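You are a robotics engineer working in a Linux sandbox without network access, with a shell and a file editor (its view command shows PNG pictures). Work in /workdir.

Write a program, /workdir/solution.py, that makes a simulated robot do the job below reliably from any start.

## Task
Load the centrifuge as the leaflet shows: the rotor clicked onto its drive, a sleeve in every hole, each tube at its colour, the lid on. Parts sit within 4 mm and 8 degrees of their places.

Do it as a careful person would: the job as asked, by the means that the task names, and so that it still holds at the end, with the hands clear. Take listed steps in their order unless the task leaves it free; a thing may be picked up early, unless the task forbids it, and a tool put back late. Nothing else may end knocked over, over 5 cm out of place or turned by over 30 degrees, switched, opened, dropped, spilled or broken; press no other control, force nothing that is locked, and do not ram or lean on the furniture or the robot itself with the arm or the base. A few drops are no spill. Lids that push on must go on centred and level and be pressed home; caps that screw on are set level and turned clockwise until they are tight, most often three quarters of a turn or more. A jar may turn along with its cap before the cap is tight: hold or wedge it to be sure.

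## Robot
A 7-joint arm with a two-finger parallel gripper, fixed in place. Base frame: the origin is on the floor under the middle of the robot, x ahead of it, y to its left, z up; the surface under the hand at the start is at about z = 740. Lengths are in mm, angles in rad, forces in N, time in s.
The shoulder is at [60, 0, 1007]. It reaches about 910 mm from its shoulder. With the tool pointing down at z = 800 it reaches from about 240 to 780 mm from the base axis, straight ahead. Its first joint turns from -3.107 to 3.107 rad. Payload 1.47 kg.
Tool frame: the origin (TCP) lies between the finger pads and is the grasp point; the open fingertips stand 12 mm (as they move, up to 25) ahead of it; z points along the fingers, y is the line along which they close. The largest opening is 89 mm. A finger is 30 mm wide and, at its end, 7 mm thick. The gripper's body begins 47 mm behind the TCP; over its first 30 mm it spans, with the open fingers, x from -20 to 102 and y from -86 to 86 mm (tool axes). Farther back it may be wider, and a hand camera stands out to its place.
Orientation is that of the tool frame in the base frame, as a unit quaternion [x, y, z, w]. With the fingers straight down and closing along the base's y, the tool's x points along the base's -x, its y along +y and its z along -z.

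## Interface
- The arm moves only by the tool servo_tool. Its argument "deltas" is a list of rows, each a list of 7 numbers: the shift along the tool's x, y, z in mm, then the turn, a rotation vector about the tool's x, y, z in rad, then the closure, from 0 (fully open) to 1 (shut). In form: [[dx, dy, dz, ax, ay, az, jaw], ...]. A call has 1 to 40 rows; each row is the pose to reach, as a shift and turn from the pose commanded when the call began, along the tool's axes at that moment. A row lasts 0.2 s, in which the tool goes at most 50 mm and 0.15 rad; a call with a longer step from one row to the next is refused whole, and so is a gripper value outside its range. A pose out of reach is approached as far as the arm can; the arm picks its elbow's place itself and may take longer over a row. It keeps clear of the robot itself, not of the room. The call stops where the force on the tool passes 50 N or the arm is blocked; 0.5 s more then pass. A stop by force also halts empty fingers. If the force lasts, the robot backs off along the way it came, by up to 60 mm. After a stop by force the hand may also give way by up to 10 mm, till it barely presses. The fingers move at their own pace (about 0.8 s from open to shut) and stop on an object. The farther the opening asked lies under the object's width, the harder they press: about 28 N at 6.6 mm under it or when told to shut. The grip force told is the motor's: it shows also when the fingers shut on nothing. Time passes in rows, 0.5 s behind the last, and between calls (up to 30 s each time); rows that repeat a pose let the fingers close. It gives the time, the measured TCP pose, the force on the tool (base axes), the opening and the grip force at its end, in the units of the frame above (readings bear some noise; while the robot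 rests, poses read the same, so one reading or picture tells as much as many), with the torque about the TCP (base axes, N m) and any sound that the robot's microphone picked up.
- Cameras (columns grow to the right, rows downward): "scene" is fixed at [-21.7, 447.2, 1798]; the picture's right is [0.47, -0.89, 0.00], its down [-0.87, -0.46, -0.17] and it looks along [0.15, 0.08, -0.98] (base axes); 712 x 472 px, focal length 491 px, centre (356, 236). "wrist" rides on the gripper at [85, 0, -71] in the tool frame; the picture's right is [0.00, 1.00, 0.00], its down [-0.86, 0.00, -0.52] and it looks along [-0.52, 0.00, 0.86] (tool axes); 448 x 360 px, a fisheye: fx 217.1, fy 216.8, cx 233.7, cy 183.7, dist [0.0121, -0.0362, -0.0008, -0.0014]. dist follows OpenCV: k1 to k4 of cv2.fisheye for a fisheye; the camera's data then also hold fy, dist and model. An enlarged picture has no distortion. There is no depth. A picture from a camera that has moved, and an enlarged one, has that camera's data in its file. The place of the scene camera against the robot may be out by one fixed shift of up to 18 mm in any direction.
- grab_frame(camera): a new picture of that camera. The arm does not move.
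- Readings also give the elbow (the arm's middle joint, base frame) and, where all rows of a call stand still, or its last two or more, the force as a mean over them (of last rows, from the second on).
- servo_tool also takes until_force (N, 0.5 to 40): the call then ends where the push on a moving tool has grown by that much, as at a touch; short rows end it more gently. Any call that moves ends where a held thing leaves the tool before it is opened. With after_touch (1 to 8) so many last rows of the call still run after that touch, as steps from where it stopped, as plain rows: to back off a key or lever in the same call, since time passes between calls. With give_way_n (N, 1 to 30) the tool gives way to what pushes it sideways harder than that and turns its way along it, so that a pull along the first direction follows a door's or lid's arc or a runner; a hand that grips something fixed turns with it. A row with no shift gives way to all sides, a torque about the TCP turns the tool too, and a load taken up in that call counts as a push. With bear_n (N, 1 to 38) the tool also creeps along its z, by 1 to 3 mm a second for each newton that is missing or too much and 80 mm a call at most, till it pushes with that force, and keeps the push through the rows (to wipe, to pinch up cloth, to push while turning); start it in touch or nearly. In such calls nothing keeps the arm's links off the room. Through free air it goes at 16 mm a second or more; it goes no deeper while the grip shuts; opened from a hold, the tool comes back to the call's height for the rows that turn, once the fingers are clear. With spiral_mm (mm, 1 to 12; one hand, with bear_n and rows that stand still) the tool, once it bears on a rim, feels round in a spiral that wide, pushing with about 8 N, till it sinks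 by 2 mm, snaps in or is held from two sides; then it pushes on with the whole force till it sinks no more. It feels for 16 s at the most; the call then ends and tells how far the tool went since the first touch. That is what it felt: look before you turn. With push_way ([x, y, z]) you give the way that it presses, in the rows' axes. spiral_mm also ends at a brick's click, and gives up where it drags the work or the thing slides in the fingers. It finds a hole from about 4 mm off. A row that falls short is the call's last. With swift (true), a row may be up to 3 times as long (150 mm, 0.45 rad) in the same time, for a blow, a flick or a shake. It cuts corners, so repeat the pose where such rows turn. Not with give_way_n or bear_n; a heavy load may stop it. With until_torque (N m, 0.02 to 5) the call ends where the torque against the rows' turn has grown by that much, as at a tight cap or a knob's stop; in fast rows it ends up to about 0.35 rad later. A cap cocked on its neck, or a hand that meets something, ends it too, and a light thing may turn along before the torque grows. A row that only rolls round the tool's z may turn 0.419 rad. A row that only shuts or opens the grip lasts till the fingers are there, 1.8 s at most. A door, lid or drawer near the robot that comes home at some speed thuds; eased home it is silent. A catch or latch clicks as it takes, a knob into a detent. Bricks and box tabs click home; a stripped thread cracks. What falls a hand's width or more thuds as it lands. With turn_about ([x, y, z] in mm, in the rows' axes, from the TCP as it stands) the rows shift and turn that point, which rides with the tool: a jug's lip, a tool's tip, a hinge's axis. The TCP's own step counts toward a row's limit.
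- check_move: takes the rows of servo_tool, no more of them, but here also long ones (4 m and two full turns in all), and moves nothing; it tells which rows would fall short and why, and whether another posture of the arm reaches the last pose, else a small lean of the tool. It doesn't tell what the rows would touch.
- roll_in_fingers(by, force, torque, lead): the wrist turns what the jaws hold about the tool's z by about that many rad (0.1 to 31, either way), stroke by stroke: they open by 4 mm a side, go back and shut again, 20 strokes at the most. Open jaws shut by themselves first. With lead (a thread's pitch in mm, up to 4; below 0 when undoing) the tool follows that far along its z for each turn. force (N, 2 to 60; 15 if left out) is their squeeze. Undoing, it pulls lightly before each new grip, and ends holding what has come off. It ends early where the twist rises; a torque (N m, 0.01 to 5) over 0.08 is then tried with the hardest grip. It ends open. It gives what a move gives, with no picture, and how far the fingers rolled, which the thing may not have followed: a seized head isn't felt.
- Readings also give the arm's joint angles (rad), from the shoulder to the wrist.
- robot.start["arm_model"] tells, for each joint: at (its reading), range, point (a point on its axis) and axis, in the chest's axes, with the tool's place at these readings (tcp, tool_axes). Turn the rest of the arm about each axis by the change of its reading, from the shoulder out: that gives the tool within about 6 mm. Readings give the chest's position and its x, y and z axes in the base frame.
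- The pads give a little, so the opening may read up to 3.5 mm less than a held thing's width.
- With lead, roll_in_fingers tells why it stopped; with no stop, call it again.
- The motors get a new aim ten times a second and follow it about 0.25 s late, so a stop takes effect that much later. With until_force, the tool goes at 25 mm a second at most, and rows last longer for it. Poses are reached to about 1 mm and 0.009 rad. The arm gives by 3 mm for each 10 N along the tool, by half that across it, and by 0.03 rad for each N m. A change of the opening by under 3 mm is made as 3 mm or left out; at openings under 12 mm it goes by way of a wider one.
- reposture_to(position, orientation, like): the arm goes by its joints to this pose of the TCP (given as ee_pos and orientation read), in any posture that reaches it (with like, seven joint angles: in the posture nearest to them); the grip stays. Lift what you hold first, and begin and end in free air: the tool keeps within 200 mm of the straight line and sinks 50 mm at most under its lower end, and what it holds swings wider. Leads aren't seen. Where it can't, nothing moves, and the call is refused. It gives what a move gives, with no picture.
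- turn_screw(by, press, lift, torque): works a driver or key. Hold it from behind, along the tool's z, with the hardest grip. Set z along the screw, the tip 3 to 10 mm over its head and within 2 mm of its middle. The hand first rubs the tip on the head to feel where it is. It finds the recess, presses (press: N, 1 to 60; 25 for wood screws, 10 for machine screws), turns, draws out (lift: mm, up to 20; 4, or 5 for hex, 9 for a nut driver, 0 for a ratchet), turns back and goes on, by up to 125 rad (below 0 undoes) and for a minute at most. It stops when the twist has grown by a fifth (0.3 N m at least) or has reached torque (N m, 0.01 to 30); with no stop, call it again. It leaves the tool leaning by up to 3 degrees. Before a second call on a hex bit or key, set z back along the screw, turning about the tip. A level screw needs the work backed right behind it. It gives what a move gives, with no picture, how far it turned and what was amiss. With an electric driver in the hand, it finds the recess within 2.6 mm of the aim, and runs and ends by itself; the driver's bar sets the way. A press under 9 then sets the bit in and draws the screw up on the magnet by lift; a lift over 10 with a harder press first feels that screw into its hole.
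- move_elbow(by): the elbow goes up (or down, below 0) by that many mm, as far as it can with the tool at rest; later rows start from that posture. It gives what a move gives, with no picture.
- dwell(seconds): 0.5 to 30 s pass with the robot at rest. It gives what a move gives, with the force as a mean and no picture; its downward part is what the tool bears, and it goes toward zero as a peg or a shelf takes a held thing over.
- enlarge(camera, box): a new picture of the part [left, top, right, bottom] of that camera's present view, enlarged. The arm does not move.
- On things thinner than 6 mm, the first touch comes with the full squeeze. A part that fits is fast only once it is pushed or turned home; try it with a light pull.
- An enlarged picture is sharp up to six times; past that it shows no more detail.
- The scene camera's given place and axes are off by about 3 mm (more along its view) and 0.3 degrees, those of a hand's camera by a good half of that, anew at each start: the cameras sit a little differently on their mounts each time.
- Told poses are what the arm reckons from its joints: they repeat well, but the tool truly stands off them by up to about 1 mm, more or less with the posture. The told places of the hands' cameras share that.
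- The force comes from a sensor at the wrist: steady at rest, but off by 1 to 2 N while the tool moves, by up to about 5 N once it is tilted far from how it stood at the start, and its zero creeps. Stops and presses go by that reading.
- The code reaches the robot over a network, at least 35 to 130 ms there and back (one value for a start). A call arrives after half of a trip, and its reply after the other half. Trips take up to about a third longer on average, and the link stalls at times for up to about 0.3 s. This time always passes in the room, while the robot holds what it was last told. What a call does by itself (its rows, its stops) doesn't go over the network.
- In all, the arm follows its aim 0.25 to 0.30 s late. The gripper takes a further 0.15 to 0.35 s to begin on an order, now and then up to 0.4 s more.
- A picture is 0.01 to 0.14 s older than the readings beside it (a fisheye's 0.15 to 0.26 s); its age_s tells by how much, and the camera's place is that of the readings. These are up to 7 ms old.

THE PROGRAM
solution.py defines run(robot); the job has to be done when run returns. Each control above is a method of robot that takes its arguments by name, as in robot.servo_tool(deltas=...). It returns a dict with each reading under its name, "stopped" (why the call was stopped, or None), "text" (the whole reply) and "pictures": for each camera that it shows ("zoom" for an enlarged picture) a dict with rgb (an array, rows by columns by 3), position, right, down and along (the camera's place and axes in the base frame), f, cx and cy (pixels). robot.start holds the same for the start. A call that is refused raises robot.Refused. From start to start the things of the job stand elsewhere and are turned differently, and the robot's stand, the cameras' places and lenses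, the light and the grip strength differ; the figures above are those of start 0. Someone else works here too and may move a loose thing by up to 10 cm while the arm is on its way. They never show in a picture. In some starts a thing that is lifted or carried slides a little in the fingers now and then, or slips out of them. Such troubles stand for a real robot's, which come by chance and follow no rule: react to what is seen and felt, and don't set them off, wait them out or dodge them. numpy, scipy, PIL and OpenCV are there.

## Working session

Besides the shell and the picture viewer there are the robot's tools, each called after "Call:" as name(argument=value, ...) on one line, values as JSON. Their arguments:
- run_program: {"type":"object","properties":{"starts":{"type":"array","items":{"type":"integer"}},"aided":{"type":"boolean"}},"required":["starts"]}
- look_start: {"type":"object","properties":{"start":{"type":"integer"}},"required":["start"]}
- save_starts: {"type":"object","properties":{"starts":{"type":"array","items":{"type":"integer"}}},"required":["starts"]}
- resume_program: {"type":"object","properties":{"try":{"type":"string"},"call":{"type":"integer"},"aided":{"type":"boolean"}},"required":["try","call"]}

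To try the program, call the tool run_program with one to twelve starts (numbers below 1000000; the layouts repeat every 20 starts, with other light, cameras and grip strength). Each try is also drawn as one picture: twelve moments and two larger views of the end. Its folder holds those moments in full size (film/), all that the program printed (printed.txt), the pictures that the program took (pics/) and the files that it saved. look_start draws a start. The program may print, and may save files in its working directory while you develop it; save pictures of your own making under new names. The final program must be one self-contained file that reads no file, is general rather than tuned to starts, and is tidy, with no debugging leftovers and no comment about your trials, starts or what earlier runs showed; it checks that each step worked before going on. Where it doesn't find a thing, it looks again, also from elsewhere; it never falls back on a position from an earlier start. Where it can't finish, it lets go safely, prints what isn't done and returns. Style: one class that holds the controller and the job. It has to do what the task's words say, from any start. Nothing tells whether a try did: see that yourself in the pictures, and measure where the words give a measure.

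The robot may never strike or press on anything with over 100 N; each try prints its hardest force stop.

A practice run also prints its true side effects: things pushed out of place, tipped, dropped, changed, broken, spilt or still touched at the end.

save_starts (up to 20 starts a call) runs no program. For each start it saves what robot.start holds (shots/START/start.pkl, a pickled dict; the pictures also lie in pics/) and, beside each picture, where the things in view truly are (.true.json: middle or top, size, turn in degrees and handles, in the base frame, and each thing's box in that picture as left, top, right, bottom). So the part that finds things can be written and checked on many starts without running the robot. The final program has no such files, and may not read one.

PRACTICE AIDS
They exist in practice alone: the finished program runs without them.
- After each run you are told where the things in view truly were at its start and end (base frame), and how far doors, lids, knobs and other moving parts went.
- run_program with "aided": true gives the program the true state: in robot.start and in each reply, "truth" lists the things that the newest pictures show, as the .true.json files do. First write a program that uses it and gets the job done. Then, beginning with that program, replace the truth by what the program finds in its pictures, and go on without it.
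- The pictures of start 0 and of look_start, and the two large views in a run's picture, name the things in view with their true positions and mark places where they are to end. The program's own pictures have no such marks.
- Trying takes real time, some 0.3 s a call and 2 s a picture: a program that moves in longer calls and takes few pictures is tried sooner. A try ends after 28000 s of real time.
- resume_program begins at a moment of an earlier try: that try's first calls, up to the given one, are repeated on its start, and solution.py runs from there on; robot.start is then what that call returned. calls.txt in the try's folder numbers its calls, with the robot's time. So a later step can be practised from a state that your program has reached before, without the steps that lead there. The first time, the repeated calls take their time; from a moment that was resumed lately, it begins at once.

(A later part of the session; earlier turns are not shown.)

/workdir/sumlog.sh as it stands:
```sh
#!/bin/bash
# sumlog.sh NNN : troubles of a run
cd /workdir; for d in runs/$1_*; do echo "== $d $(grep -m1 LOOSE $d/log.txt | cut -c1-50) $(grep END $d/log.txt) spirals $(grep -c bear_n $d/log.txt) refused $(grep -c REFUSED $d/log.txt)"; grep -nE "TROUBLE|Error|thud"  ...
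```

Call:
run_program(starts=[4,5,6,8,9,10], aided=true)

```text
start 4: the program ran to its end; ended at 478 s after 344 calls; force stops 0; side effects: none; picture: runs/017_start4/film.png
truly, at the start (base frame, mm): tube sleeve middle [86.0, 436.0, 771.0], turned 60.0 degrees; red sample tube middle [408.0, 517.0, 785.0], turned -39.0 degrees; tube sleeve middle [226.0, 342.0, 771.0], turned -140.0 degrees; yellow sample tube middle [342.0, 509.0, 785.0], turned -39.0 degrees; tube sleeve middle [353.0, 376.0, 775.0], turned -39.0 degrees; blue sample tube middle [414.0, 451.0, 785.0], turned -39.0 degrees; tube sleeve middle [312.0, 472.0, 775.0], turned -39.0 degrees; red sample tube middle [378.0, 480.0, 785.0], turned -39.0 degrees; tube sleeve middle [348.0, 443.0, 775.0], turned -39.0 degrees; yellow sample tube middle [444.0, 488.0, 785.0], turned -39.0 degrees; tube sleeve middle [383.0, 414.0, 775.0], turned -39.0 degrees; blue sample tube middle [372.0, 546.0, 785.0], turned -39.0 degrees; centrifuge lid middle [127.0, 799.0, 777.0], turned -45.0 degrees; centrifuge rotor middle [-15.0, 650.0, 761.0], turned 132.0 degrees; centrifuge tube rack middle [363.0, 461.0, 755.0], turned -39.0 degrees; tin lid middle [495.0, 226.0, 757.0], turned -45.0 degrees
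truly, at the end (base frame, mm): centrifuge lid middle [191.0, 581.0, 882.0], turned -61.0 degrees; bench centrifuge middle [191.0, 580.0, 796.0], turned -45.0 degrees; centrifuge tube rack middle [362.0, 461.0, 755.0], turned -39.0 degrees; leaflet middle [367.0, 864.0, 873.0], turned -47.0 degrees; black banana plug middle [-147.0, 722.0, 747.0], turned -45.0 degrees; black test lead middle [-61.0, 839.0, 743.0]

start 5: the program ran to its end; ended at 513 s after 358 calls; force stops 0; side effects: none; picture: runs/017_start5/film.png
truly, at the start (base frame, mm): tube sleeve middle [237.0, 420.0, 771.0], turned -80.0 degrees; red sample tube middle [527.0, 489.0, 785.0], turned -49.0 degrees; tube sleeve middle [418.0, 394.0, 775.0], turned -49.0 degrees; yellow sample tube middle [461.0, 492.0, 785.0], turned -49.0 degrees; tube sleeve middle [317.0, 345.0, 771.0], turned -84.0 degrees; blue sample tube middle [521.0, 422.0, 785.0], turned -49.0 degrees; tube sleeve middle [424.0, 461.0, 775.0], turned -49.0 degrees; red sample tube middle [491.0, 457.0, 785.0], turned -49.0 degrees; tube sleeve middle [455.0, 426.0, 775.0], turned -49.0 degrees; yellow sample tube middle [557.0, 454.0, 785.0], turned -49.0 degrees; tube sleeve middle [485.0, 391.0, 775.0], turned -49.0 degrees; blue sample tube middle [497.0, 523.0, 785.0], turned -49.0 degrees; centrifuge lid middle [260.0, 797.0, 777.0], turned -43.0 degrees; centrifuge rotor middle [96.0, 653.0, 761.0], turned -30.0 degrees; tin lid middle [636.0, 226.0, 757.0], turned -45.0 degrees
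truly, at the end (base frame, mm): centrifuge lid middle [333.0, 580.0, 882.0], turned -58.0 degrees; bench centrifuge middle [332.0, 580.0, 796.0], turned -45.0 degrees; centrifuge tube rack middle [472.0, 441.0, 755.0], turned -49.0 degrees; leaflet middle [576.0, 824.0, 873.0], turned -51.0 degrees; black banana plug middle [-5.0, 722.0, 747.0], turned -45.0 degrees; black test lead middle [81.0, 839.0, 743.0]

start 6: the program ran to its end; ended at 483 s after 343 calls; force stops 0; side effects: none; picture: runs/017_start6/film.png
truly, at the start (base frame, mm): tube sleeve middle [300.0, 104.0, 771.0], turned 128.0 degrees; red sample tube middle [563.0, -144.0, 785.0], turned -94.0 degrees; tube sleeve middle [355.0, -63.0, 771.0], turned 11.0 degrees; yellow sample tube middle [518.0, -95.0, 785.0], turned -94.0 degrees; tube sleeve middle [416.0, -180.0, 775.0], turned -94.0 degrees; blue sample tube middle [512.0, -186.0, 785.0], turned -94.0 degrees; tube sleeve middle [470.0, -91.0, 775.0], turned -94.0 degrees; red sample tube middle [515.0, -140.0, 785.0], turned -94.0 degrees; tube sleeve middle [467.0, -137.0, 775.0], turned -94.0 degrees; yellow sample tube middle [560.0, -190.0, 785.0], turned -94.0 degrees; tube sleeve middle [464.0, -183.0, 775.0], turned -94.0 degrees; blue sample tube middle [566.0, -98.0, 785.0], turned -94.0 degrees; centrifuge lid middle [629.0, 289.0, 777.0], turned -97.0 degrees; centrifuge rotor middle [392.0, 299.0, 761.0], turned -102.0 degrees; bench centrifuge middle [495.0, 75.0, 796.0], turned -90.0 degrees; centrifuge tube rack middle [491.0, -139.0, 755.0], turned -94.0 degrees
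truly, at the end (base frame, mm): centrifuge lid middle [496.0, 75.0, 882.0], turned -97.0 degrees; bench centrifuge middle [495.0, 75.0, 796.0], turned -90.0 degrees; centrifuge tube rack middle [490.0, -139.0, 755.0], turned -94.0 degrees; leaflet middle [855.0, 118.0, 873.0], turned -90.0 degrees; black test lead middle [500.0, 436.0, 743.0]; black banana plug middle [356.0, 414.0, 747.0], turned -90.0 degrees

start 8: the program ran to its end; ended at 478 s after 350 calls; force stops 0; side effects: none; picture: runs/017_start8/film.png
truly, at the start (base frame, mm): tube sleeve middle [403.0, 400.0, 771.0], turned 55.0 degrees; red sample tube middle [413.0, 609.0, 785.0], turned 3.0 degrees; tube sleeve middle [419.0, 465.0, 775.0], turned 3.0 degrees; yellow sample tube middle [369.0, 559.0, 785.0], turned 3.0 degrees; tube sleeve middle [460.0, 402.0, 771.0], turned 168.0 degrees; blue sample tube middle [461.0, 564.0, 785.0], turned 3.0 degrees; tube sleeve middle [371.0, 511.0, 775.0], turned 3.0 degrees; red sample tube middle [415.0, 561.0, 785.0], turned 3.0 degrees; tube sleeve middle [417.0, 513.0, 775.0], turned 3.0 degrees; yellow sample tube middle [459.0, 611.0, 785.0], turned 3.0 degrees; tube sleeve middle [515.0, 523.0, 771.0], turned -36.0 degrees; blue sample tube middle [367.0, 607.0, 785.0], turned 3.0 degrees; centrifuge lid middle [8.0, 664.0, 777.0], turned 1.0 degrees; centrifuge rotor middle [5.0, 420.0, 761.0], turned -5.0 degrees; bench centrifuge middle [225.0, 545.0, 796.0], turned 0.0 degrees; centrifuge tube rack middle [416.0, 537.0, 755.0], turned 3.0 degrees
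truly, at the end (base frame, mm): centrifuge lid middle [225.0, 546.0, 882.0], turned 2.0 degrees; bench centrifuge middle [225.0, 545.0, 796.0], turned 0.0 degrees; centrifuge tube rack middle [416.0, 537.0, 755.0], turned 2.0 degrees; leaflet middle [164.0, 908.0, 873.0], turned -2.0 degrees; black test lead middle [-136.0, 550.0, 743.0]; black banana plug middle [-114.0, 407.0, 747.0], turned 0.0 degrees

start 9: the program ran to its end; ended at 452 s after 346 calls; force stops 0; side effects: none; picture: runs/017_start9/film.png
truly, at the start (base frame, mm): tube sleeve middle [255.0, 25.0, 771.0], turned -124.0 degrees; red sample tube middle [514.0, -31.0, 785.0], turned -88.0 degrees; tube sleeve middle [302.0, 105.0, 771.0], turned 170.0 degrees; yellow sample tube middle [464.0, 14.0, 785.0], turned -88.0 degrees; tube sleeve middle [273.0, -57.0, 771.0], turned 34.0 degrees; blue sample tube middle [467.0, -78.0, 785.0], turned -88.0 degrees; tube sleeve middle [416.0, 12.0, 775.0], turned -88.0 degrees; red sample tube middle [466.0, -32.0, 785.0], turned -88.0 degrees; tube sleeve middle [418.0, -34.0, 775.0], turned -88.0 degrees; yellow sample tube middle [515.0, -77.0, 785.0], turned -88.0 degrees; tube sleeve middle [419.0, -80.0, 775.0], turned -88.0 degrees; blue sample tube middle [512.0, 15.0, 785.0], turned -88.0 degrees; centrifuge lid middle [540.0, 403.0, 777.0], turned -87.0 degrees; centrifuge rotor middle [328.0, 383.0, 761.0], turned 179.0 degrees; bench centrifuge middle [445.0, 175.0, 796.0], turned -90.0 degrees; black banana plug middle [306.0, 514.0, 747.0], turned -90.0 degrees
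truly, at the end (base frame, mm): centrifuge lid middle [445.0, 174.0, 882.0], turned -87.0 degrees; bench centrifuge middle [445.0, 175.0, 796.0], turned -90.0 degrees; centrifuge tube rack middle [441.0, -33.0, 755.0], turned -88.0 degrees; leaflet middle [783.0, 258.0, 873.0], turned -93.0 degrees; black test lead middle [450.0, 536.0, 743.0]; black banana plug middle [306.0, 514.0, 747.0], turned -90.0 degrees

start 10: the program ran to its end; ended at 488 s after 366 calls; force stops 0; side effects: none; picture: runs/017_start10/film.png
truly, at the start (base frame, mm): tube sleeve middle [212.0, 331.0, 771.0], turned 0.0 degrees; red sample tube middle [580.0, 377.0, 785.0], turned -50.0 degrees; tube sleeve middle [470.0, 284.0, 775.0], turned -50.0 degrees; yellow sample tube middle [513.0, 381.0, 785.0], turned -50.0 degrees; tube sleeve middle [432.0, 230.0, 771.0], turned 82.0 degrees; blue sample tube middle [573.0, 311.0, 785.0], turned -50.0 degrees; tube sleeve middle [477.0, 350.0, 775.0], turned -50.0 degrees; red sample tube middle [543.0, 346.0, 785.0], turned -50.0 degrees; tube sleeve middle [506.0, 315.0, 775.0], turned -50.0 degrees; yellow sample tube middle [609.0, 342.0, 785.0], turned -50.0 degrees; tube sleeve middle [536.0, 280.0, 775.0], turned -50.0 degrees; blue sample tube middle [550.0, 412.0, 785.0], turned -50.0 degrees; centrifuge lid middle [250.0, 658.0, 777.0], turned -41.0 degrees; centrifuge rotor middle [112.0, 498.0, 761.0], turned -40.0 degrees; bench centrifuge middle [332.0, 438.0, 796.0], turned -45.0 degrees; black banana plug middle [-5.0, 580.0, 747.0], turned -45.0 degrees
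truly, at the end (base frame, mm): centrifuge lid middle [333.0, 439.0, 882.0], turned -41.0 degrees; bench centrifuge middle [332.0, 438.0, 796.0], turned -45.0 degrees; centrifuge tube rack middle [523.0, 330.0, 755.0], turned -50.0 degrees; leaflet middle [604.0, 675.0, 873.0], turned -46.0 degrees; black test lead middle [81.0, 697.0, 743.0]; black banana plug middle [-5.0, 580.0, 747.0], turned -45.0 degrees
```

```bash
cd /workdir && ./sumlog.sh 017; for s in 4 5 6 8 9 10; do echo == $s; grep HELD runs/017_start$s/log.txt | sed 's/  */ /g; s/HELD//' | cut -c1-70 | paste - - ; done | head -70
```

```text
== runs/017_start10  LOOSE 15 camera_error [ 1.3  1.5 -0.2] bowl <bowl  END t 488.1 calls 365 spirals 0 refused 1
== runs/017_start4  LOOSE 14 camera_error [-4.1  0.8  5. ] bowl <bowl  END t 477.6 calls 343 spirals 0 refused 1
== runs/017_start5  LOOSE 14 camera_error [0.3 0.3 2.6] bowl <bowl [3  END t 512.7 calls 358 spirals 1 refused 0
== runs/017_start6  LOOSE 14 camera_error [ 1.  -0.9 -1. ] bowl <bowl  END t 482.5 calls 343 spirals 1 refused 0
== runs/017_start8  LOOSE 15 camera_error [ 0.   0.9 -1.2] bowl <bowl  END t 477.6 calls 348 spirals 0 refused 2
== runs/017_start9  LOOSE 14 camera_error [-3.3  0.6  3. ] bowl <bowl  END t 451.6 calls 346 spirals 0 refused 0
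== 4
  rotor shift [ 0.1 -0.1 0.2] turn [ 0.2 0. -0. ] pitch -0	  sleeve shift [-0.6 -0.2 -0.1] turn [ 0.1 -0.1 -0.1] pitch 12
  sleeve shift [-0.4 -0.7 0.5] turn [-0.2 0.5 -0. ] pitch -12	  sleeve shift [-0.8 0.7 0.2] turn [-0. -0.3 0. ] pitch 12
  sleeve shift [-0.3 0.1 0.5] turn [ 0.1 -0.1 -0. ] pitch 12	  sleeve shift [-0.3 -0.1 0.5] turn [-0.1 -0.2 0. ] pitch 11
  sleeve shift [-0.9 -0.6 0.2] turn [-0.6 -0.2 0.1] pitch 12	  red shift [ 1. -0.3 -1. ] turn [-0.2 -0.9 0. ] pitch 11
  red shift [ 2.7 0.1 -0.6] turn [ 0.3 -0.7 -0. ] pitch 11	  red shift [-0. -0.3 -0.4] turn [ 0.5 -0.2 -0.1] pitch 11
  yellow shift [ 0.1 0.5 -0.6] turn [-0.4 -0.8 0.1] pitch 12	  yellow shift [ 1. 0.2 -1.2] turn [ 0.1 -0.7 -0. ] pitch 11
  blue shift [ 1. -0.6 -2.1] turn [ 0.3 -0.4 0.2] pitch -25	  blue shift [ 1. 0.3 -0.5] turn [ 0.3 -1.3 -0.1] pitch 11
  lid shift [-0.8 -0.1 2.6] turn [0.1 0.2 0.1] pitch -37	
== 5
  rotor shift [ 0. 0.3 -0.1] turn [ 0. 0.1 -0.1] pitch -0	  rotor shift [ 0.3 0.3 -0.1] turn [ 0.1 -0. -0. ] pitch 0
  rotor shift [-0.2 0.3 -0.3] turn [ 0. -0. -0.] pitch -0	  sleeve shift [ 0. -0.7 -5.5] turn [ 0.1 0.2 -0. ] pitch 12
  sleeve shift [ 0.1 0. -0.7] turn [-1. -0.4 0.5] pitch 25	  sleeve shift [-0.3 0.5 0.2] turn [-0.4 -0.1 0.1] pitch 12
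  sleeve shift [0.4 0.6 0.6] turn [ 0.5 -0.4 -0.1] pitch 11	  sleeve shift [-0.4 0.1 0.6] turn [ 0.5 -0.3 -0. ] pitch 12
  sleeve shift [-0.9 -0.6 0.3] turn [ 0.2 -0.4 -0. ] pitch 11	  red shift [ 0.4 -1.3 -0.6] turn [-0.8 -0.8 0.2] pitch 12
  red shift [1.8 0.2 0.2] turn [-0.4 -0.4 0.1] pitch 11	  yellow shift [1.2 0.2 1.9] turn [-0.2 -2.9 0.1] pitch 25
  yellow shift [ 1. -1. 0.3] turn [ 0. -1. 0.] pitch 11	  blue shift [ 0.3 -0.6 -0.5] turn [-0.7 -0.4 -0.3] pitch -25
  blue shift [ 0.8 0.8 -0. ] turn [-0.1 -1.5 0. ] pitch 12	  lid shift [-1.4 -0.6 1.9] turn [-0. 0.7 0. ] pitch -37
== 6
  rotor shift [-0.3 0.7 0.4] turn [-0. -0.2 -0. ] pitch -0	  sleeve shift [-0.1 0.2 0.9] turn [-0.7 -0.2 0.1] pitch 11
  sleeve shift [-0.3 -0. 1.1] turn [-0.3 -0.4 0.1] pitch 12	  sleeve shift [-0.9 -0.3 0.5] turn [ 0.2 -0.4 -0. ] pitch 11
  sleeve shift [-0.6 -0.8 0.2] turn [-0.3 -0.4 0.1] pitch 12	  sleeve shift [-0.4 -0.2 0.5] turn [-0.6 -0.4 0.1] pitch 12
  sleeve shift [-0.4 0.5 0.7] turn [-0.2 -0.3 0. ] pitch 12	  red shift [ 1.3 0.3 -0.4] turn [ 0.2 -0.8 -0. ] pitch 12
  red shift [ 0.1 -0.8 -0.6] turn [ 0.3 -1. -0.1] pitch 12	  yellow shift [ 2.1 0.4 -0.2] turn [-0.4 -0.7 -0.1] pitch 11
  yellow shift [ 0.7 -0.1 -0.1] turn [ 0. -1. -0.] pitch 11	  blue shift [ 0.5 -0.8 -0.1] turn [ 0.3 -1.1 0.1] pitch 12
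  blue shift [ 1.1 -0.6 -0.2] turn [-0.5 -0.9 0.1] pitch 12	  lid shift [-0. -0.3 0.7] turn [-0. 0.1 0. ] pitch 0
== 8
  rotor shift [ 0.2 -0.4 -0.1] turn [-0. -0.2 -0. ] pitch -0	  rotor shift [-0.1 -0.3 -0.2] turn [-0.1 0.1 -0.1] pitch -0
  sleeve shift [-0.7 -1. 0.7] turn [-0. -0.6 0. ] pitch 12	  sleeve shift [-1.2 -0.2 0.9] turn [-0.2 -0.6 0. ] pitch 11
  sleeve shift [-0.6 -0.8 0.3] turn [-0.1 -0.6 0.4] pitch -0	  sleeve shift [-1. 0.3 0.1] turn [-0.8 -0.5 0.2] pitch 11
  sleeve shift [0.2 0.4 1.5] turn [ 0.3 -0.3 -0.1] pitch 12	  sleeve shift [-0.4 -0.8 1.4] turn [-0.1 -0.5 0. ] pitch 12
  red shift [ 0.9 -0.9 -0. ] turn [-0.4 -0.8 0.1] pitch 11	  red shift [ 1.6 0.4 -0. ] turn [ 0.2 -1.5 -0.1] pitch 11
  yellow shift [ 1.4 0.4 -0.5] turn [ 0.4 -0.9 -0.2] pitch 25	  yellow shift [ 1. -1.2 0.3] turn [-0.1 -1. 0. ] pitch 11
  blue shift [ 1. 0. -0.3] turn [-0.2 -1. 0.1] pitch 11	  blue shift [ 1.6 0.9 -0.2] turn [ 0.5 -1.5 -0.1] pitch 11
  lid shift [-0.2 0.2 0.8] turn [ 0.1 -0.1 -0. ] pitch 0	
== 9
  rotor shift [-0.1 1. -0. ] turn [-0.3 0.2 -0. ] pitch 0	  sleeve shift [-1.9 0.5 -1.8] turn [0.1 0.5 0. ] pitch 11
  sleeve shift [0.3 1.4 0.5] turn [0.1 0. 0.1] pitch 11	  sleeve shift [-0.2 1. 0.9] turn [ 0.6 0.1 -0.1] pitch 11
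  sleeve shift [-0.7 0.1 1. ] turn [ 0.3 0. -0.6] pitch 11	  sleeve shift [-0.1 -0.5 -0.5] turn [ 0.4 -0.4 -0.1] pitch 25
  sleeve shift [-0.4 -0.4 -1.1] turn [ 0.2 -1. -0.1] pitch 25	  red shift [ 1.2 0.5 -1.1] turn [-0.2 -0.8 0.1] pitch 11
  red shift [ 2.1 -0. 0.2] turn [ 0.3 -0.6 -0. ] pitch 11	  yellow shift [ 0.4 1.1 -0.5] turn [-0.2 -0.9 0.1] pitch 12
  yellow shift [ 0.5 0.5 -1.4] turn [ 0.7 -0.9 -0.1] pitch 12	  blue shift [ 2.3 0.2 -0.3] turn [-0.5 -0.5 0.1] pitch 11
  blue shift [ 0.5 -0.2 -0.3] turn [-0.5 -0.1 0.1] pitch 11	  blue shift [ 0.9 0.2 -0.6] turn [ 0. -0.7 0. ] pitch 11
  lid shift [-1.1 -0.1 0.5] turn [0.1 0.3 0. ] pitch -0	
== 10
  rotor shift [-0. -0.2 -0.1] turn [-0.1 0. -0.2] pitch 0	  rotor shift [-0. -0.3 0. ] turn [-0.1 -0.2 0. ] pitch 0
  rotor shift [-0. -0.4 -0. ] turn [-0.1 0.1 0.1] pitch -0	  sleeve shift [-0.7 0.4 0.6] turn [ 0.2 -0.2 -0. ] pitch 11
  sleeve shift [-0.6 0.5 0.5] turn [ 0.3 -0.3 -0. ] pitch 11	  sleeve shift [-0.8 0.1 0.5] turn [ 0.5 -0.4 -0.2] pitch 11
  sleeve shift [-0.5 -0.4 0.2] turn [ 0.1 -0.7 -0.2] pitch 12	  sleeve shift [-0.2 -0.4 -1.4] turn [-0.1 -3. 0. ] pitch 11
  sleeve shift [-0.2 -0.5 0.2] turn [ 0. -0. -0.] pitch 9	  sleeve shift [-0.4 0.1 0.5] turn [-0.1 0.1 0.2] pitch 11
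  red shift [ 1. 0.7 -0.5] turn [ 0.4 -0.7 -0. ] pitch 11	  red shift [ 1.4 -0.6 -1. ] turn [ 0.4 -1. -0.1] pitch 12
  yellow shift [ 1.1 -0.9 -0.4] turn [-0.5 -1.4 0.1] pitch 12	  yellow shift [ 1.1 0.2 -0.4] turn [-0.4 -0.8 0.1] pitch 11
  blue shift [ 0.6 0.7 -0.6] turn [ 0.7 -0.8 -0.1] pitch 11	  blue shift [ 0.4 0.1 -0.9] turn [ 0.4 -0.9 -0.1] pitch 12
  lid shift [-0.8 0. 1.2] turn [ 0.3 0.5 -0.1] pitch -11	
```

Call:
run_program(starts=[11,15,16,18,19,34], aided=true)

```text
start 11: the program ran to its end; ended at 514 s after 376 calls; force stops 0; side effects: none; picture: runs/018_start11/film.png
truly, at the start (base frame, mm): tube sleeve middle [327.0, 208.0, 771.0], turned 161.0 degrees; red sample tube middle [576.0, 18.0, 785.0], turned -94.0 degrees; tube sleeve middle [336.0, 68.0, 771.0], turned 24.0 degrees; yellow sample tube middle [531.0, 67.0, 785.0], turned -94.0 degrees; tube sleeve middle [343.0, -47.0, 771.0], turned 85.0 degrees; blue sample tube middle [525.0, -25.0, 785.0], turned -94.0 degrees; tube sleeve middle [483.0, 70.0, 775.0], turned -94.0 degrees; red sample tube middle [528.0, 21.0, 785.0], turned -94.0 degrees; tube sleeve middle [480.0, 24.0, 775.0], turned -94.0 degrees; yellow sample tube middle [573.0, -28.0, 785.0], turned -94.0 degrees; tube sleeve middle [478.0, -22.0, 775.0], turned -94.0 degrees; blue sample tube middle [579.0, 64.0, 785.0], turned -94.0 degrees; centrifuge lid middle [610.0, 452.0, 777.0], turned -90.0 degrees; centrifuge rotor middle [396.0, 447.0, 761.0], turned 77.0 degrees; centrifuge tube rack middle [504.0, 22.0, 755.0], turned -94.0 degrees; bench centrifuge middle [495.0, 225.0, 796.0], turned -90.0 degrees
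truly, at the end (base frame, mm): centrifuge lid middle [496.0, 225.0, 882.0], turned -90.0 degrees; bench centrifuge middle [495.0, 225.0, 796.0], turned -90.0 degrees; centrifuge tube rack middle [504.0, 22.0, 755.0], turned -93.0 degrees; leaflet middle [841.0, 298.0, 873.0], turned -89.0 degrees; black test lead middle [500.0, 586.0, 743.0]; black banana plug middle [356.0, 564.0, 747.0], turned -90.0 degrees

start 15: the program ran to its end; ended at 551 s after 373 calls; force stops 1, the hardest at 52 N; side effects: none; picture: runs/018_start15/film.png
truly, at the start (base frame, mm): tube sleeve middle [233.0, 352.0, 771.0], turned 105.0 degrees; red sample tube middle [504.0, 482.0, 785.0], turned -35.0 degrees; tube sleeve middle [368.0, 279.0, 771.0], turned -111.0 degrees; yellow sample tube middle [439.0, 470.0, 785.0], turned -35.0 degrees; tube sleeve middle [352.0, 229.0, 771.0], turned -140.0 degrees; blue sample tube middle [514.0, 417.0, 785.0], turned -35.0 degrees; tube sleeve middle [411.0, 431.0, 775.0], turned -35.0 degrees; red sample tube middle [476.0, 443.0, 785.0], turned -35.0 degrees; tube sleeve middle [449.0, 404.0, 775.0], turned -35.0 degrees; yellow sample tube middle [542.0, 456.0, 785.0], turned -35.0 degrees; tube sleeve middle [486.0, 377.0, 775.0], turned -35.0 degrees; blue sample tube middle [467.0, 509.0, 785.0], turned -35.0 degrees; centrifuge lid middle [240.0, 786.0, 777.0], turned -40.0 degrees; centrifuge rotor middle [77.0, 626.0, 761.0], turned -137.0 degrees; tin lid middle [601.0, 191.0, 757.0], turned -45.0 degrees; centrifuge tube rack middle [462.0, 424.0, 755.0], turned -35.0 degrees
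truly, at the end (base frame, mm): centrifuge lid middle [298.0, 545.0, 882.0], turned -40.0 degrees; bench centrifuge middle [297.0, 544.0, 796.0], turned -45.0 degrees; centrifuge tube rack middle [462.0, 423.0, 755.0], turned -35.0 degrees; leaflet middle [601.0, 761.0, 873.0], turned -46.0 degrees; black test lead middle [45.0, 803.0, 743.0]; black banana plug middle [-41.0, 686.0, 747.0], turned -45.0 degrees

start 16: the program ran to its end; ended at 512 s after 368 calls; force stops 0; side effects: none; picture: runs/018_start16/film.png
truly, at the start (base frame, mm): tube sleeve middle [247.0, 293.0, 771.0], turned 175.0 degrees; red sample tube middle [504.0, 409.0, 785.0], turned -43.0 degrees; tube sleeve middle [406.0, 303.0, 775.0], turned -43.0 degrees; yellow sample tube middle [438.0, 405.0, 785.0], turned -43.0 degrees; tube sleeve middle [383.0, 239.0, 771.0], turned -100.0 degrees; blue sample tube middle [505.0, 342.0, 785.0], turned -43.0 degrees; tube sleeve middle [405.0, 370.0, 775.0], turned -43.0 degrees; red sample tube middle [471.0, 374.0, 785.0], turned -43.0 degrees; tube sleeve middle [439.0, 338.0, 775.0], turned -43.0 degrees; yellow sample tube middle [538.0, 378.0, 785.0], turned -43.0 degrees; tube sleeve middle [499.0, 264.0, 771.0], turned 72.0 degrees; blue sample tube middle [470.0, 440.0, 785.0], turned -43.0 degrees; centrifuge lid middle [233.0, 693.0, 777.0], turned -45.0 degrees; centrifuge rotor middle [69.0, 553.0, 761.0], turned -30.0 degrees; bench centrifuge middle [297.0, 474.0, 796.0], turned -45.0 degrees; black banana plug middle [-41.0, 616.0, 747.0], turned -45.0 degrees
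truly, at the end (base frame, mm): centrifuge lid middle [297.0, 474.0, 882.0], turned -45.0 degrees; bench centrifuge middle [297.0, 474.0, 796.0], turned -45.0 degrees; centrifuge tube rack middle [455.0, 355.0, 755.0], turned -43.0 degrees; leaflet middle [560.0, 687.0, 873.0], turned -48.0 degrees; black test lead middle [45.0, 733.0, 743.0]; black banana plug middle [-41.0, 616.0, 747.0], turned -45.0 degrees

start 18: the program ran to its end; ended at 454 s after 341 calls; force stops 0; side effects: none; picture: runs/018_start18/film.png
truly, at the start (base frame, mm): tube sleeve middle [274.0, 387.0, 771.0], turned 28.0 degrees; red sample tube middle [558.0, 472.0, 785.0], turned -46.0 degrees; tube sleeve middle [337.0, 341.0, 771.0], turned -6.0 degrees; yellow sample tube middle [491.0, 472.0, 785.0], turned -46.0 degrees; tube sleeve middle [387.0, 271.0, 771.0], turned -7.0 degrees; blue sample tube middle [555.0, 406.0, 785.0], turned -46.0 degrees; tube sleeve middle [457.0, 439.0, 775.0], turned -46.0 degrees; red sample tube middle [523.0, 439.0, 785.0], turned -46.0 degrees; tube sleeve middle [488.0, 406.0, 775.0], turned -46.0 degrees; yellow sample tube middle [589.0, 439.0, 785.0], turned -46.0 degrees; tube sleeve middle [520.0, 373.0, 775.0], turned -46.0 degrees; blue sample tube middle [526.0, 505.0, 785.0], turned -46.0 degrees; centrifuge lid middle [285.0, 768.0, 777.0], turned -46.0 degrees; centrifuge rotor middle [142.0, 589.0, 761.0], turned -49.0 degrees; black banana plug middle [30.0, 686.0, 747.0], turned -45.0 degrees; black banana plug middle [-1.0, 717.0, 747.0], turned -45.0 degrees
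truly, at the end (base frame, mm): centrifuge lid middle [368.0, 545.0, 882.0], turned -61.0 degrees; bench centrifuge middle [368.0, 544.0, 796.0], turned -45.0 degrees; centrifuge tube rack middle [506.0, 422.0, 755.0], turned -46.0 degrees; leaflet middle [547.0, 822.0, 873.0], turned -46.0 degrees; black banana plug middle [30.0, 686.0, 747.0], turned -45.0 degrees; black test lead middle [116.0, 803.0, 743.0]

start 19: the program ran to its end; ended at 468 s after 361 calls; force stops 0; side effects: none; picture: runs/018_start19/film.png
truly, at the start (base frame, mm): tube sleeve middle [414.0, 68.0, 771.0], turned -120.0 degrees; red sample tube middle [591.0, 21.0, 785.0], turned -90.0 degrees; tube sleeve middle [346.0, 2.0, 771.0], turned -70.0 degrees; yellow sample tube middle [543.0, 67.0, 785.0], turned -90.0 degrees; tube sleeve middle [390.0, -61.0, 771.0], turned 17.0 degrees; blue sample tube middle [542.0, -25.0, 785.0], turned -90.0 degrees; tube sleeve middle [495.0, 67.0, 775.0], turned -90.0 degrees; red sample tube middle [543.0, 21.0, 785.0], turned -90.0 degrees; tube sleeve middle [495.0, 21.0, 775.0], turned -90.0 degrees; yellow sample tube middle [590.0, -25.0, 785.0], turned -90.0 degrees; tube sleeve middle [494.0, -25.0, 775.0], turned -90.0 degrees; blue sample tube middle [591.0, 67.0, 785.0], turned -90.0 degrees; centrifuge lid middle [599.0, 430.0, 777.0], turned -88.0 degrees; centrifuge rotor middle [370.0, 434.0, 761.0], turned -97.0 degrees; centrifuge tube rack middle [519.0, 21.0, 755.0], turned -90.0 degrees; tin lid middle [460.0, -240.0, 757.0], turned -90.0 degrees
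truly, at the end (base frame, mm): centrifuge lid middle [496.0, 225.0, 882.0], turned -88.0 degrees; bench centrifuge middle [495.0, 225.0, 796.0], turned -90.0 degrees; centrifuge tube rack middle [516.0, 21.0, 755.0], turned -90.0 degrees; leaflet middle [831.0, 251.0, 873.0], turned -86.0 degrees; black test lead middle [500.0, 586.0, 743.0]; black banana plug middle [356.0, 564.0, 747.0], turned -90.0 degrees

start 34: the program ran to its end; ended at 473 s after 341 calls; force stops 0; side effects: none; picture: runs/018_start34/film.png
truly, at the start (base frame, mm): tube sleeve middle [429.0, 127.0, 771.0], turned 101.0 degrees; red sample tube middle [675.0, 69.0, 785.0], turned -84.0 degrees; tube sleeve middle [532.0, 54.0, 775.0], turned -84.0 degrees; yellow sample tube middle [623.0, 110.0, 785.0], turned -84.0 degrees; tube sleeve middle [422.0, 72.0, 771.0], turned 2.0 degrees; blue sample tube middle [632.0, 19.0, 785.0], turned -84.0 degrees; tube sleeve middle [575.0, 105.0, 775.0], turned -84.0 degrees; red sample tube middle [628.0, 64.0, 785.0], turned -84.0 degrees; tube sleeve middle [580.0, 59.0, 775.0], turned -84.0 degrees; yellow sample tube middle [680.0, 24.0, 785.0], turned -84.0 degrees; tube sleeve middle [585.0, 14.0, 775.0], turned -84.0 degrees; blue sample tube middle [670.0, 115.0, 785.0], turned -84.0 degrees; centrifuge lid middle [699.0, 476.0, 777.0], turned -91.0 degrees; centrifuge rotor middle [488.0, 490.0, 761.0], turned -99.0 degrees; tin lid middle [560.0, -190.0, 757.0], turned -90.0 degrees; centrifuge tube rack middle [604.0, 62.0, 755.0], turned -84.0 degrees
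truly, at the end (base frame, mm): centrifuge lid middle [596.0, 276.0, 882.0], turned -76.0 degrees; bench centrifuge middle [595.0, 275.0, 796.0], turned -90.0 degrees; centrifuge tube rack middle [602.0, 61.0, 755.0], turned -84.0 degrees; leaflet middle [940.0, 285.0, 873.0], turned -87.0 degrees; black banana plug middle [456.0, 614.0, 747.0], turned -90.0 degrees; black test lead middle [600.0, 636.0, 743.0]
```

```bash
cd /workdir && cp solution.py keep/v2dev.py; ./sumlog.sh 018; for d in runs/018_*; do echo == $d; grep HELD $d/log.txt | sed 's/  */ /g; s/HELD//' | awk '{gsub(/[\[\]]/," "); if ($3*$3+$4*$4+$5*$5>5 || $8*$8>4) print}'; done; grep -n "52\b\|stopped.*50\|passe" runs/018_start15/log.txt | grep "#" | grep -i "stop" | sed 's/  */ /g' | cut -c1-250
```

```text
== runs/018_start11  LOOSE 16 camera_error [ 2.7  0.1 -0.4] bowl <bowl  END t 513.6 calls 376 spirals 1 refused 0
114: !!!!!! TROUBLE it would not go onto the drive
== runs/018_start15  LOOSE 14 camera_error [-0.2 -1.   1.6] bowl <bowl  END t 550.5 calls 371 spirals 1 refused 2
74: !!!!!! TROUBLE it is not where it was
== runs/018_start16  LOOSE 14 camera_error [-1.  -1.4  0.4] bowl <bowl  END t 511.9 calls 368 spirals 0 refused 0
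112: !!!!!! TROUBLE it would not go onto the drive
== runs/018_start18  LOOSE 14 camera_error [ 2.8 -0.5 -2.9] bowl <bowl  END t 454.1 calls 341 spirals 0 refused 0
== runs/018_start19  LOOSE 14 camera_error [-0.8 -0.4  2.1] bowl <bowl  END t 468.0 calls 361 spirals 1 refused 0
== runs/018_start34  LOOSE 15 camera_error [-0.  -0.  -0.4] bowl <bowl  END t 472.6 calls 340 spirals 0 refused 1
== runs/018_start11
== runs/018_start15
  lid shift  -0.6 -0.4 2.4  turn  0. 0.4 0.   pitch -37
== runs/018_start16
== runs/018_start18
  lid shift  -0.7 -0.1 2.3  turn  0. 0.4 0.   pitch -37
== runs/018_start19
  sleeve shift  -0.5 -0.1 -1.9  turn   0.1 -3.4 -0.1  pitch 11
  sleeve shift  -0.9 0.6 -2.3  turn  -0.2 -2.9 0.   pitch 11
  sleeve shift  -2.4 0.4 3.4  turn   0.1 -1. -0.   pitch 12
  red shift   2.4 0.3 -0.   turn   0.2 -0.5 -0.   pitch 11
  blue shift  1.5 0.7 0.3  turn   0.1 -3.4 -0.   pitch 11
== runs/018_start34
  sleeve shift   0.8 0.3 -2.2  turn  -0.4 0.6 0.2  pitch 11
  lid shift  -0.9 -0.1 2.5  turn  0.1 0.4 0.1  pitch -37
148: #78 servo t=128.1 p=[299.0, 546.9, 861.5] F=[-1.8, -4.4, 1.6] w=30.0 {'until_force': 37.0} stopped in row 10: the force on the tool passed its limit at 52 N (the heard: snap 
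```

```bash
cd /workdir && for r in 018_start11 018_start15; do echo "=== $r"; awk '/measure_key/,/survey/' runs/$r/log.txt | grep fit | sed 's/  */ /g' | cut -c1-200;  awk '/put_in_rotor/,/load\(sleeve, 0/' runs/$r/log.txt | sed 's/  */ /g' | grep -E "servo|bowl|HELD|TROUBLE|rotor.*s=" | grep -v "pic.*<rotor.*ax.*9[0-9][0-9]\.. *\]" | cut -c1-170 | head -64; done
```

```text
=== 018_start11
 fit(pic15, <key [495.4 224.5 833. ] ax[ 0 0 -100] yaw91.7>) -> <key [495.6 224.5 832.7] ax[ 0 0 -100] yaw89.9 s=1.00> [0.0s]
 #44 servo t=69.6 p=[495.5, 224.7, 908.6] F=[0.0, 0.6, -2.1] w=30.0 
 fit(pic46, <rotor [495.4 224.7 900. ] ax[ 0 0 -100] yaw-89.9>) -> <rotor [495.4 224. 899. ] ax[ 0 0 -100] yaw-89.9 s=0.98> [0.0s]
 fit(pic46, <rotor [495.4 224.7 900. ] ax[ 0 0 -100] yaw-89.9>) -> <rotor [495.4 224. 899. ] ax[ 0 0 -100] yaw-89.9 s=0.98> [0.0s]
 HELD rotor shift [0.1 0.8 0. ] turn [ 0. -0.1 0. ] pitch -0
 fit(pic46, <bowl [495.4 224.5 852. ] ax[ 0 0 -100]>) -> <bowl [495.4 224.4 852. ] ax[ 0 0 -100] s=0.91> [0.0s]
 #47 servo t=71.6 p=[495.8, 225.4, 908.0] F=[-0.5, 0.6, -2.2] w=30.0 
 #48 servo t=74.1 p=[495.0, 225.4, 878.1] F=[-0.2, 0.5, -2.2] w=30.0 {'until_force': 5.0} stopped in row 10: the force on the tool changed by as much as was ask 
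 #49 servo t=75.0 p=[495.6, 225.4, 907.7] F=[-0.2, 0.5, -2.0] w=30.0 
 #50 servo t=75.9 p=[496.1, 224.9, 944.0] F=[-0.1, 0.1, -1.9] w=30.0 
 #52 servo t=77.6 p=[495.4, 225.5, 907.2] F=[0.1, 0.4, -2.9] w=30.0 
 fit(pic54, <rotor [495.4 225.5 898.6] ax[ 0 0 -100] yaw-89.9>) -> <rotor [495.4 225.1 899.2] ax[ 0 0 -100] yaw-89.9 s=0.98> [0.0s]
 fit(pic54, <rotor [495.4 225.5 898.6] ax[ 0 0 -100] yaw-89.9>) -> <rotor [495.4 225.1 899.2] ax[ 0 0 -100] yaw-89.9 s=0.98> [0.0s]
 HELD rotor shift [-0.1 0.6 -0.2] turn [ 0. 0.1 -0. ] pitch -0
 fit(pic54, <bowl [495.4 224.5 852. ] ax[ 0 0 -100]>) -> <bowl [495.5 224.6 852. ] ax[ 0 0 -100] s=0.93> [0.0s]
 #55 servo t=79.6 p=[495.5, 225.7, 907.6] F=[0.0, 0.3, -2.3] w=30.0 
 #56 servo t=82.1 p=[495.6, 225.5, 878.7] F=[-0.3, 0.4, -2.2] w=30.0 {'until_force': 5.0} stopped in row 10: the force on the tool changed by as much as was ask 
 #57 servo t=82.8 p=[495.1, 224.4, 907.2] F=[-0.5, 0.6, -1.8] w=30.0 
 #58 servo t=83.6 p=[494.8, 224.7, 942.6] F=[-0.5, 0.4, -2.6] w=30.0 
 #60 servo t=85.2 p=[495.0, 225.3, 907.4] F=[0.2, 0.7, -2.3] w=30.0 
 fit(pic62, <rotor [494.9 225.3 898.9] ax[ 0 0 -100] yaw-89.9>) -> <rotor [495.4 224.7 899.5] ax[ 0 0 -100] yaw-89.9 s=0.98> [0.0s]
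 fit(pic62, <rotor [494.9 225.3 898.9] ax[ 0 0 -100] yaw-89.9>) -> <rotor [495.4 224.7 899.5] ax[ 0 0 -100] yaw-89.9 s=0.98> [0.0s]
 HELD rotor shift [0.1 0.7 0.1] turn [ 0. -0.1 0. ] pitch -0
 fit(pic62, <bowl [495.4 224.5 852. ] ax[ 0 0 -100]>) -> <bowl [495.5 224.5 852. ] ax[ 0 0 -100] s=0.93> [0.0s]
 #63 servo t=87.2 p=[495.4, 225.4, 908.0] F=[0.1, 0.7, -2.4] w=30.0 
 #64 servo t=89.8 p=[495.4, 225.5, 878.0] F=[0.1, 0.3, -2.4] w=30.0 {'until_force': 5.0} stopped in row 10: the force on the tool changed by as much as was ask 
 #65 servo t=90.7 p=[496.1, 224.7, 908.0] F=[-0.3, -0.1, -1.7] w=30.0 
 !!!!!! TROUBLE it would not go onto the drive
 #66 servo t=91.5 p=[494.8, 224.6, 942.9] F=[0.1, 1.0, -2.7] w=30.0 
 #68 servo t=93.1 p=[495.2, 225.7, 907.9] F=[-0.3, 1.0, -2.3] w=30.0 
 fit(pic70, <rotor [495.2 225.7 899.3] ax[ 0 0 -100] yaw-89.9>) -> <rotor [495.5 224.7 899.7] ax[ 0 0 -100] yaw-89.9 s=0.99> [0.0s]
 fit(pic70, <rotor [495.2 225.7 899.3] ax[ 0 0 -100] yaw-89.9>) -> <rotor [495.5 224.7 899.7] ax[ 0 0 -100] yaw-89.9 s=0.99> [0.0s]
 HELD rotor shift [-0. 0.6 -0.1] turn [-0. -0.1 -0. ] pitch -0
 fit(pic70, <bowl [495.4 224.5 852. ] ax[ 0 0 -100]>) -> <bowl [495.5 224.7 852. ] ax[ 0 0 -100] s=0.91> [0.0s]
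 #71 servo t=95.1 p=[495.5, 225.3, 907.4] F=[-0.1, 0.9, -2.2] w=30.0 
 #72 servo t=97.6 p=[495.3, 225.4, 878.1] F=[0.0, 0.4, -2.3] w=30.0 {'until_force': 5.0} stopped in row 10: the force on the tool changed by as much as was ask 
 #73 servo t=98.5 p=[496.2, 225.1, 907.7] F=[-0.5, 0.3, -1.5] w=30.0 
 #74 servo t=99.5 p=[495.8, 225.2, 943.9] F=[0.2, 0.2, -2.0] w=30.0 
 #76 servo t=101.2 p=[495.4, 224.6, 906.8] F=[0.2, 0.5, -2.0] w=30.0 
 fit(pic78, <rotor [495.4 224.6 898.3] ax[ 0 0 -100] yaw-89.9>) -> <rotor [495.7 224.3 899. ] ax[ 0 0 -100] yaw-89.9 s=0.98> [0.0s]
 fit(pic78, <rotor [495.4 224.6 898.3] ax[ 0 0 -100] yaw-89.9>) -> <rotor [495.7 224.3 899. ] ax[ 0 0 -100] yaw-89.9 s=0.98> [0.0s]
 HELD rotor shift [0.1 0.7 0.2] turn [ 0. -0. 0.] pitch -0
 fit(pic78, <bowl [495.4 224.5 852. ] ax[ 0 0 -100]>) -> <bowl [495.7 224.8 852. ] ax[ 0 0 -100] s=0.91> [0.0s]
 #79 servo t=103.2 p=[496.3, 225.7, 908.0] F=[0.1, 0.5, -2.4] w=30.0 
 #80 servo t=106.3 p=[495.5, 225.4, 867.0] F=[0.1, 0.3, -2.1] w=30.0 {'until_force': 5.0} stopped in row 13: the force on the tool changed by as much as was ask 
 #81 servo t=108.9 p=[495.7, 225.5, 866.7] F=[-1.6, -0.2, 1.1] w=30.0 {'until_force': 30.0} stopped in row 10: the force on the tool changed by as much as was ask 
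 #82 servo t=111.4 p=[495.5, 225.2, 864.9] F=[-14.0, -7.1, 29.1] w=30.0 {'until_force': 37.0} heard: snap 
 #83 servo t=113.0 p=[495.6, 225.1, 864.5] F=[-6.8, -2.8, 14.5] w=30.0 {'until_force': 6.0} 
 #84 servo t=115.4 p=[495.7, 225.1, 864.5] F=[0.0, 0.7, 0.3] w=37.3 
 #85 servo t=116.7 p=[495.4, 225.7, 901.2] F=[-0.1, 0.0, 0.1] w=37.3 
 #86 servo t=117.5 p=[495.3, 225.5, 911.5] F=[0.0, 0.8, -0.5] w=37.3 
 fit(pic89, <rotor [495.4 224.5 857. ] ax[ 0 0 -100] yaw89.9>) -> <rotor [495.5 224.4 856.8] ax[ 0 0 -100] yaw90.0 s=1.00> [0.0s]
=== 018_start15
 fit(pic15, <key [296.6 544.3 833. ] ax[ 0 0 -100] yaw-45.8>) -> <key [296.8 544.4 832.7] ax[ 0 0 -100] yaw-45.0 s=1.00> [0.0s]
 #72 servo t=116.7 p=[297.7, 544.9, 908.7] F=[0.4, -0.1, -2.0] w=30.0 
 HELD rotor shift [ 1.2 -0.8 -0.4] turn [-0.5 -0.1 -0.1] pitch -0
 fit(pic74, <bowl [297.1 544.3 852. ] ax[ 0 0 -100]>) -> <bowl [297. 543.7 852. ] ax[ 0 0 -100] s=0.81> [0.0s]
 #75 servo t=119.6 p=[297.9, 545.9, 907.5] F=[0.5, -0.1, -2.0] w=30.0 
 #76 servo t=122.6 p=[297.7, 546.0, 867.0] F=[0.2, -0.2, -1.2] w=30.0 {'until_force': 5.0} stopped in row 12: the force on the tool changed by as much as was ask 
 #77 servo t=125.2 p=[297.7, 546.0, 866.2] F=[-4.6, -11.4, 25.1] w=30.0 {'until_force': 30.0} 
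 #78 servo t=128.1 p=[299.0, 546.9, 861.5] F=[-1.8, -4.4, 1.6] w=30.0 {'until_force': 37.0} stopped in row 10: the force on the tool passed its limit at 52 N (the heard: 
 #79 servo t=129.7 p=[299.0, 546.8, 861.5] F=[-0.4, -1.9, -3.9] w=30.0 {'until_force': 6.0} stopped in row 5: the force on the tool changed by as much as was aske 
 #80 servo t=131.3 p=[300.3, 548.0, 862.7] F=[0.8, -0.2, 2.5] w=37.2 
 #81 servo t=132.7 p=[299.1, 547.9, 906.8] F=[0.3, -0.3, -0.2] w=37.2 
 #82 servo t=133.6 p=[299.2, 547.9, 912.0] F=[0.3, -0.1, 0.0] w=37.2 
 fit(pic85, <rotor [297.1 544.3 857. ] ax[ 0 0 -100] yaw-45.0>) -> <rotor [296.8 544. 856.7] ax[ 0 0 -100] yaw-45.2 s=0.99> [0.0s]
```

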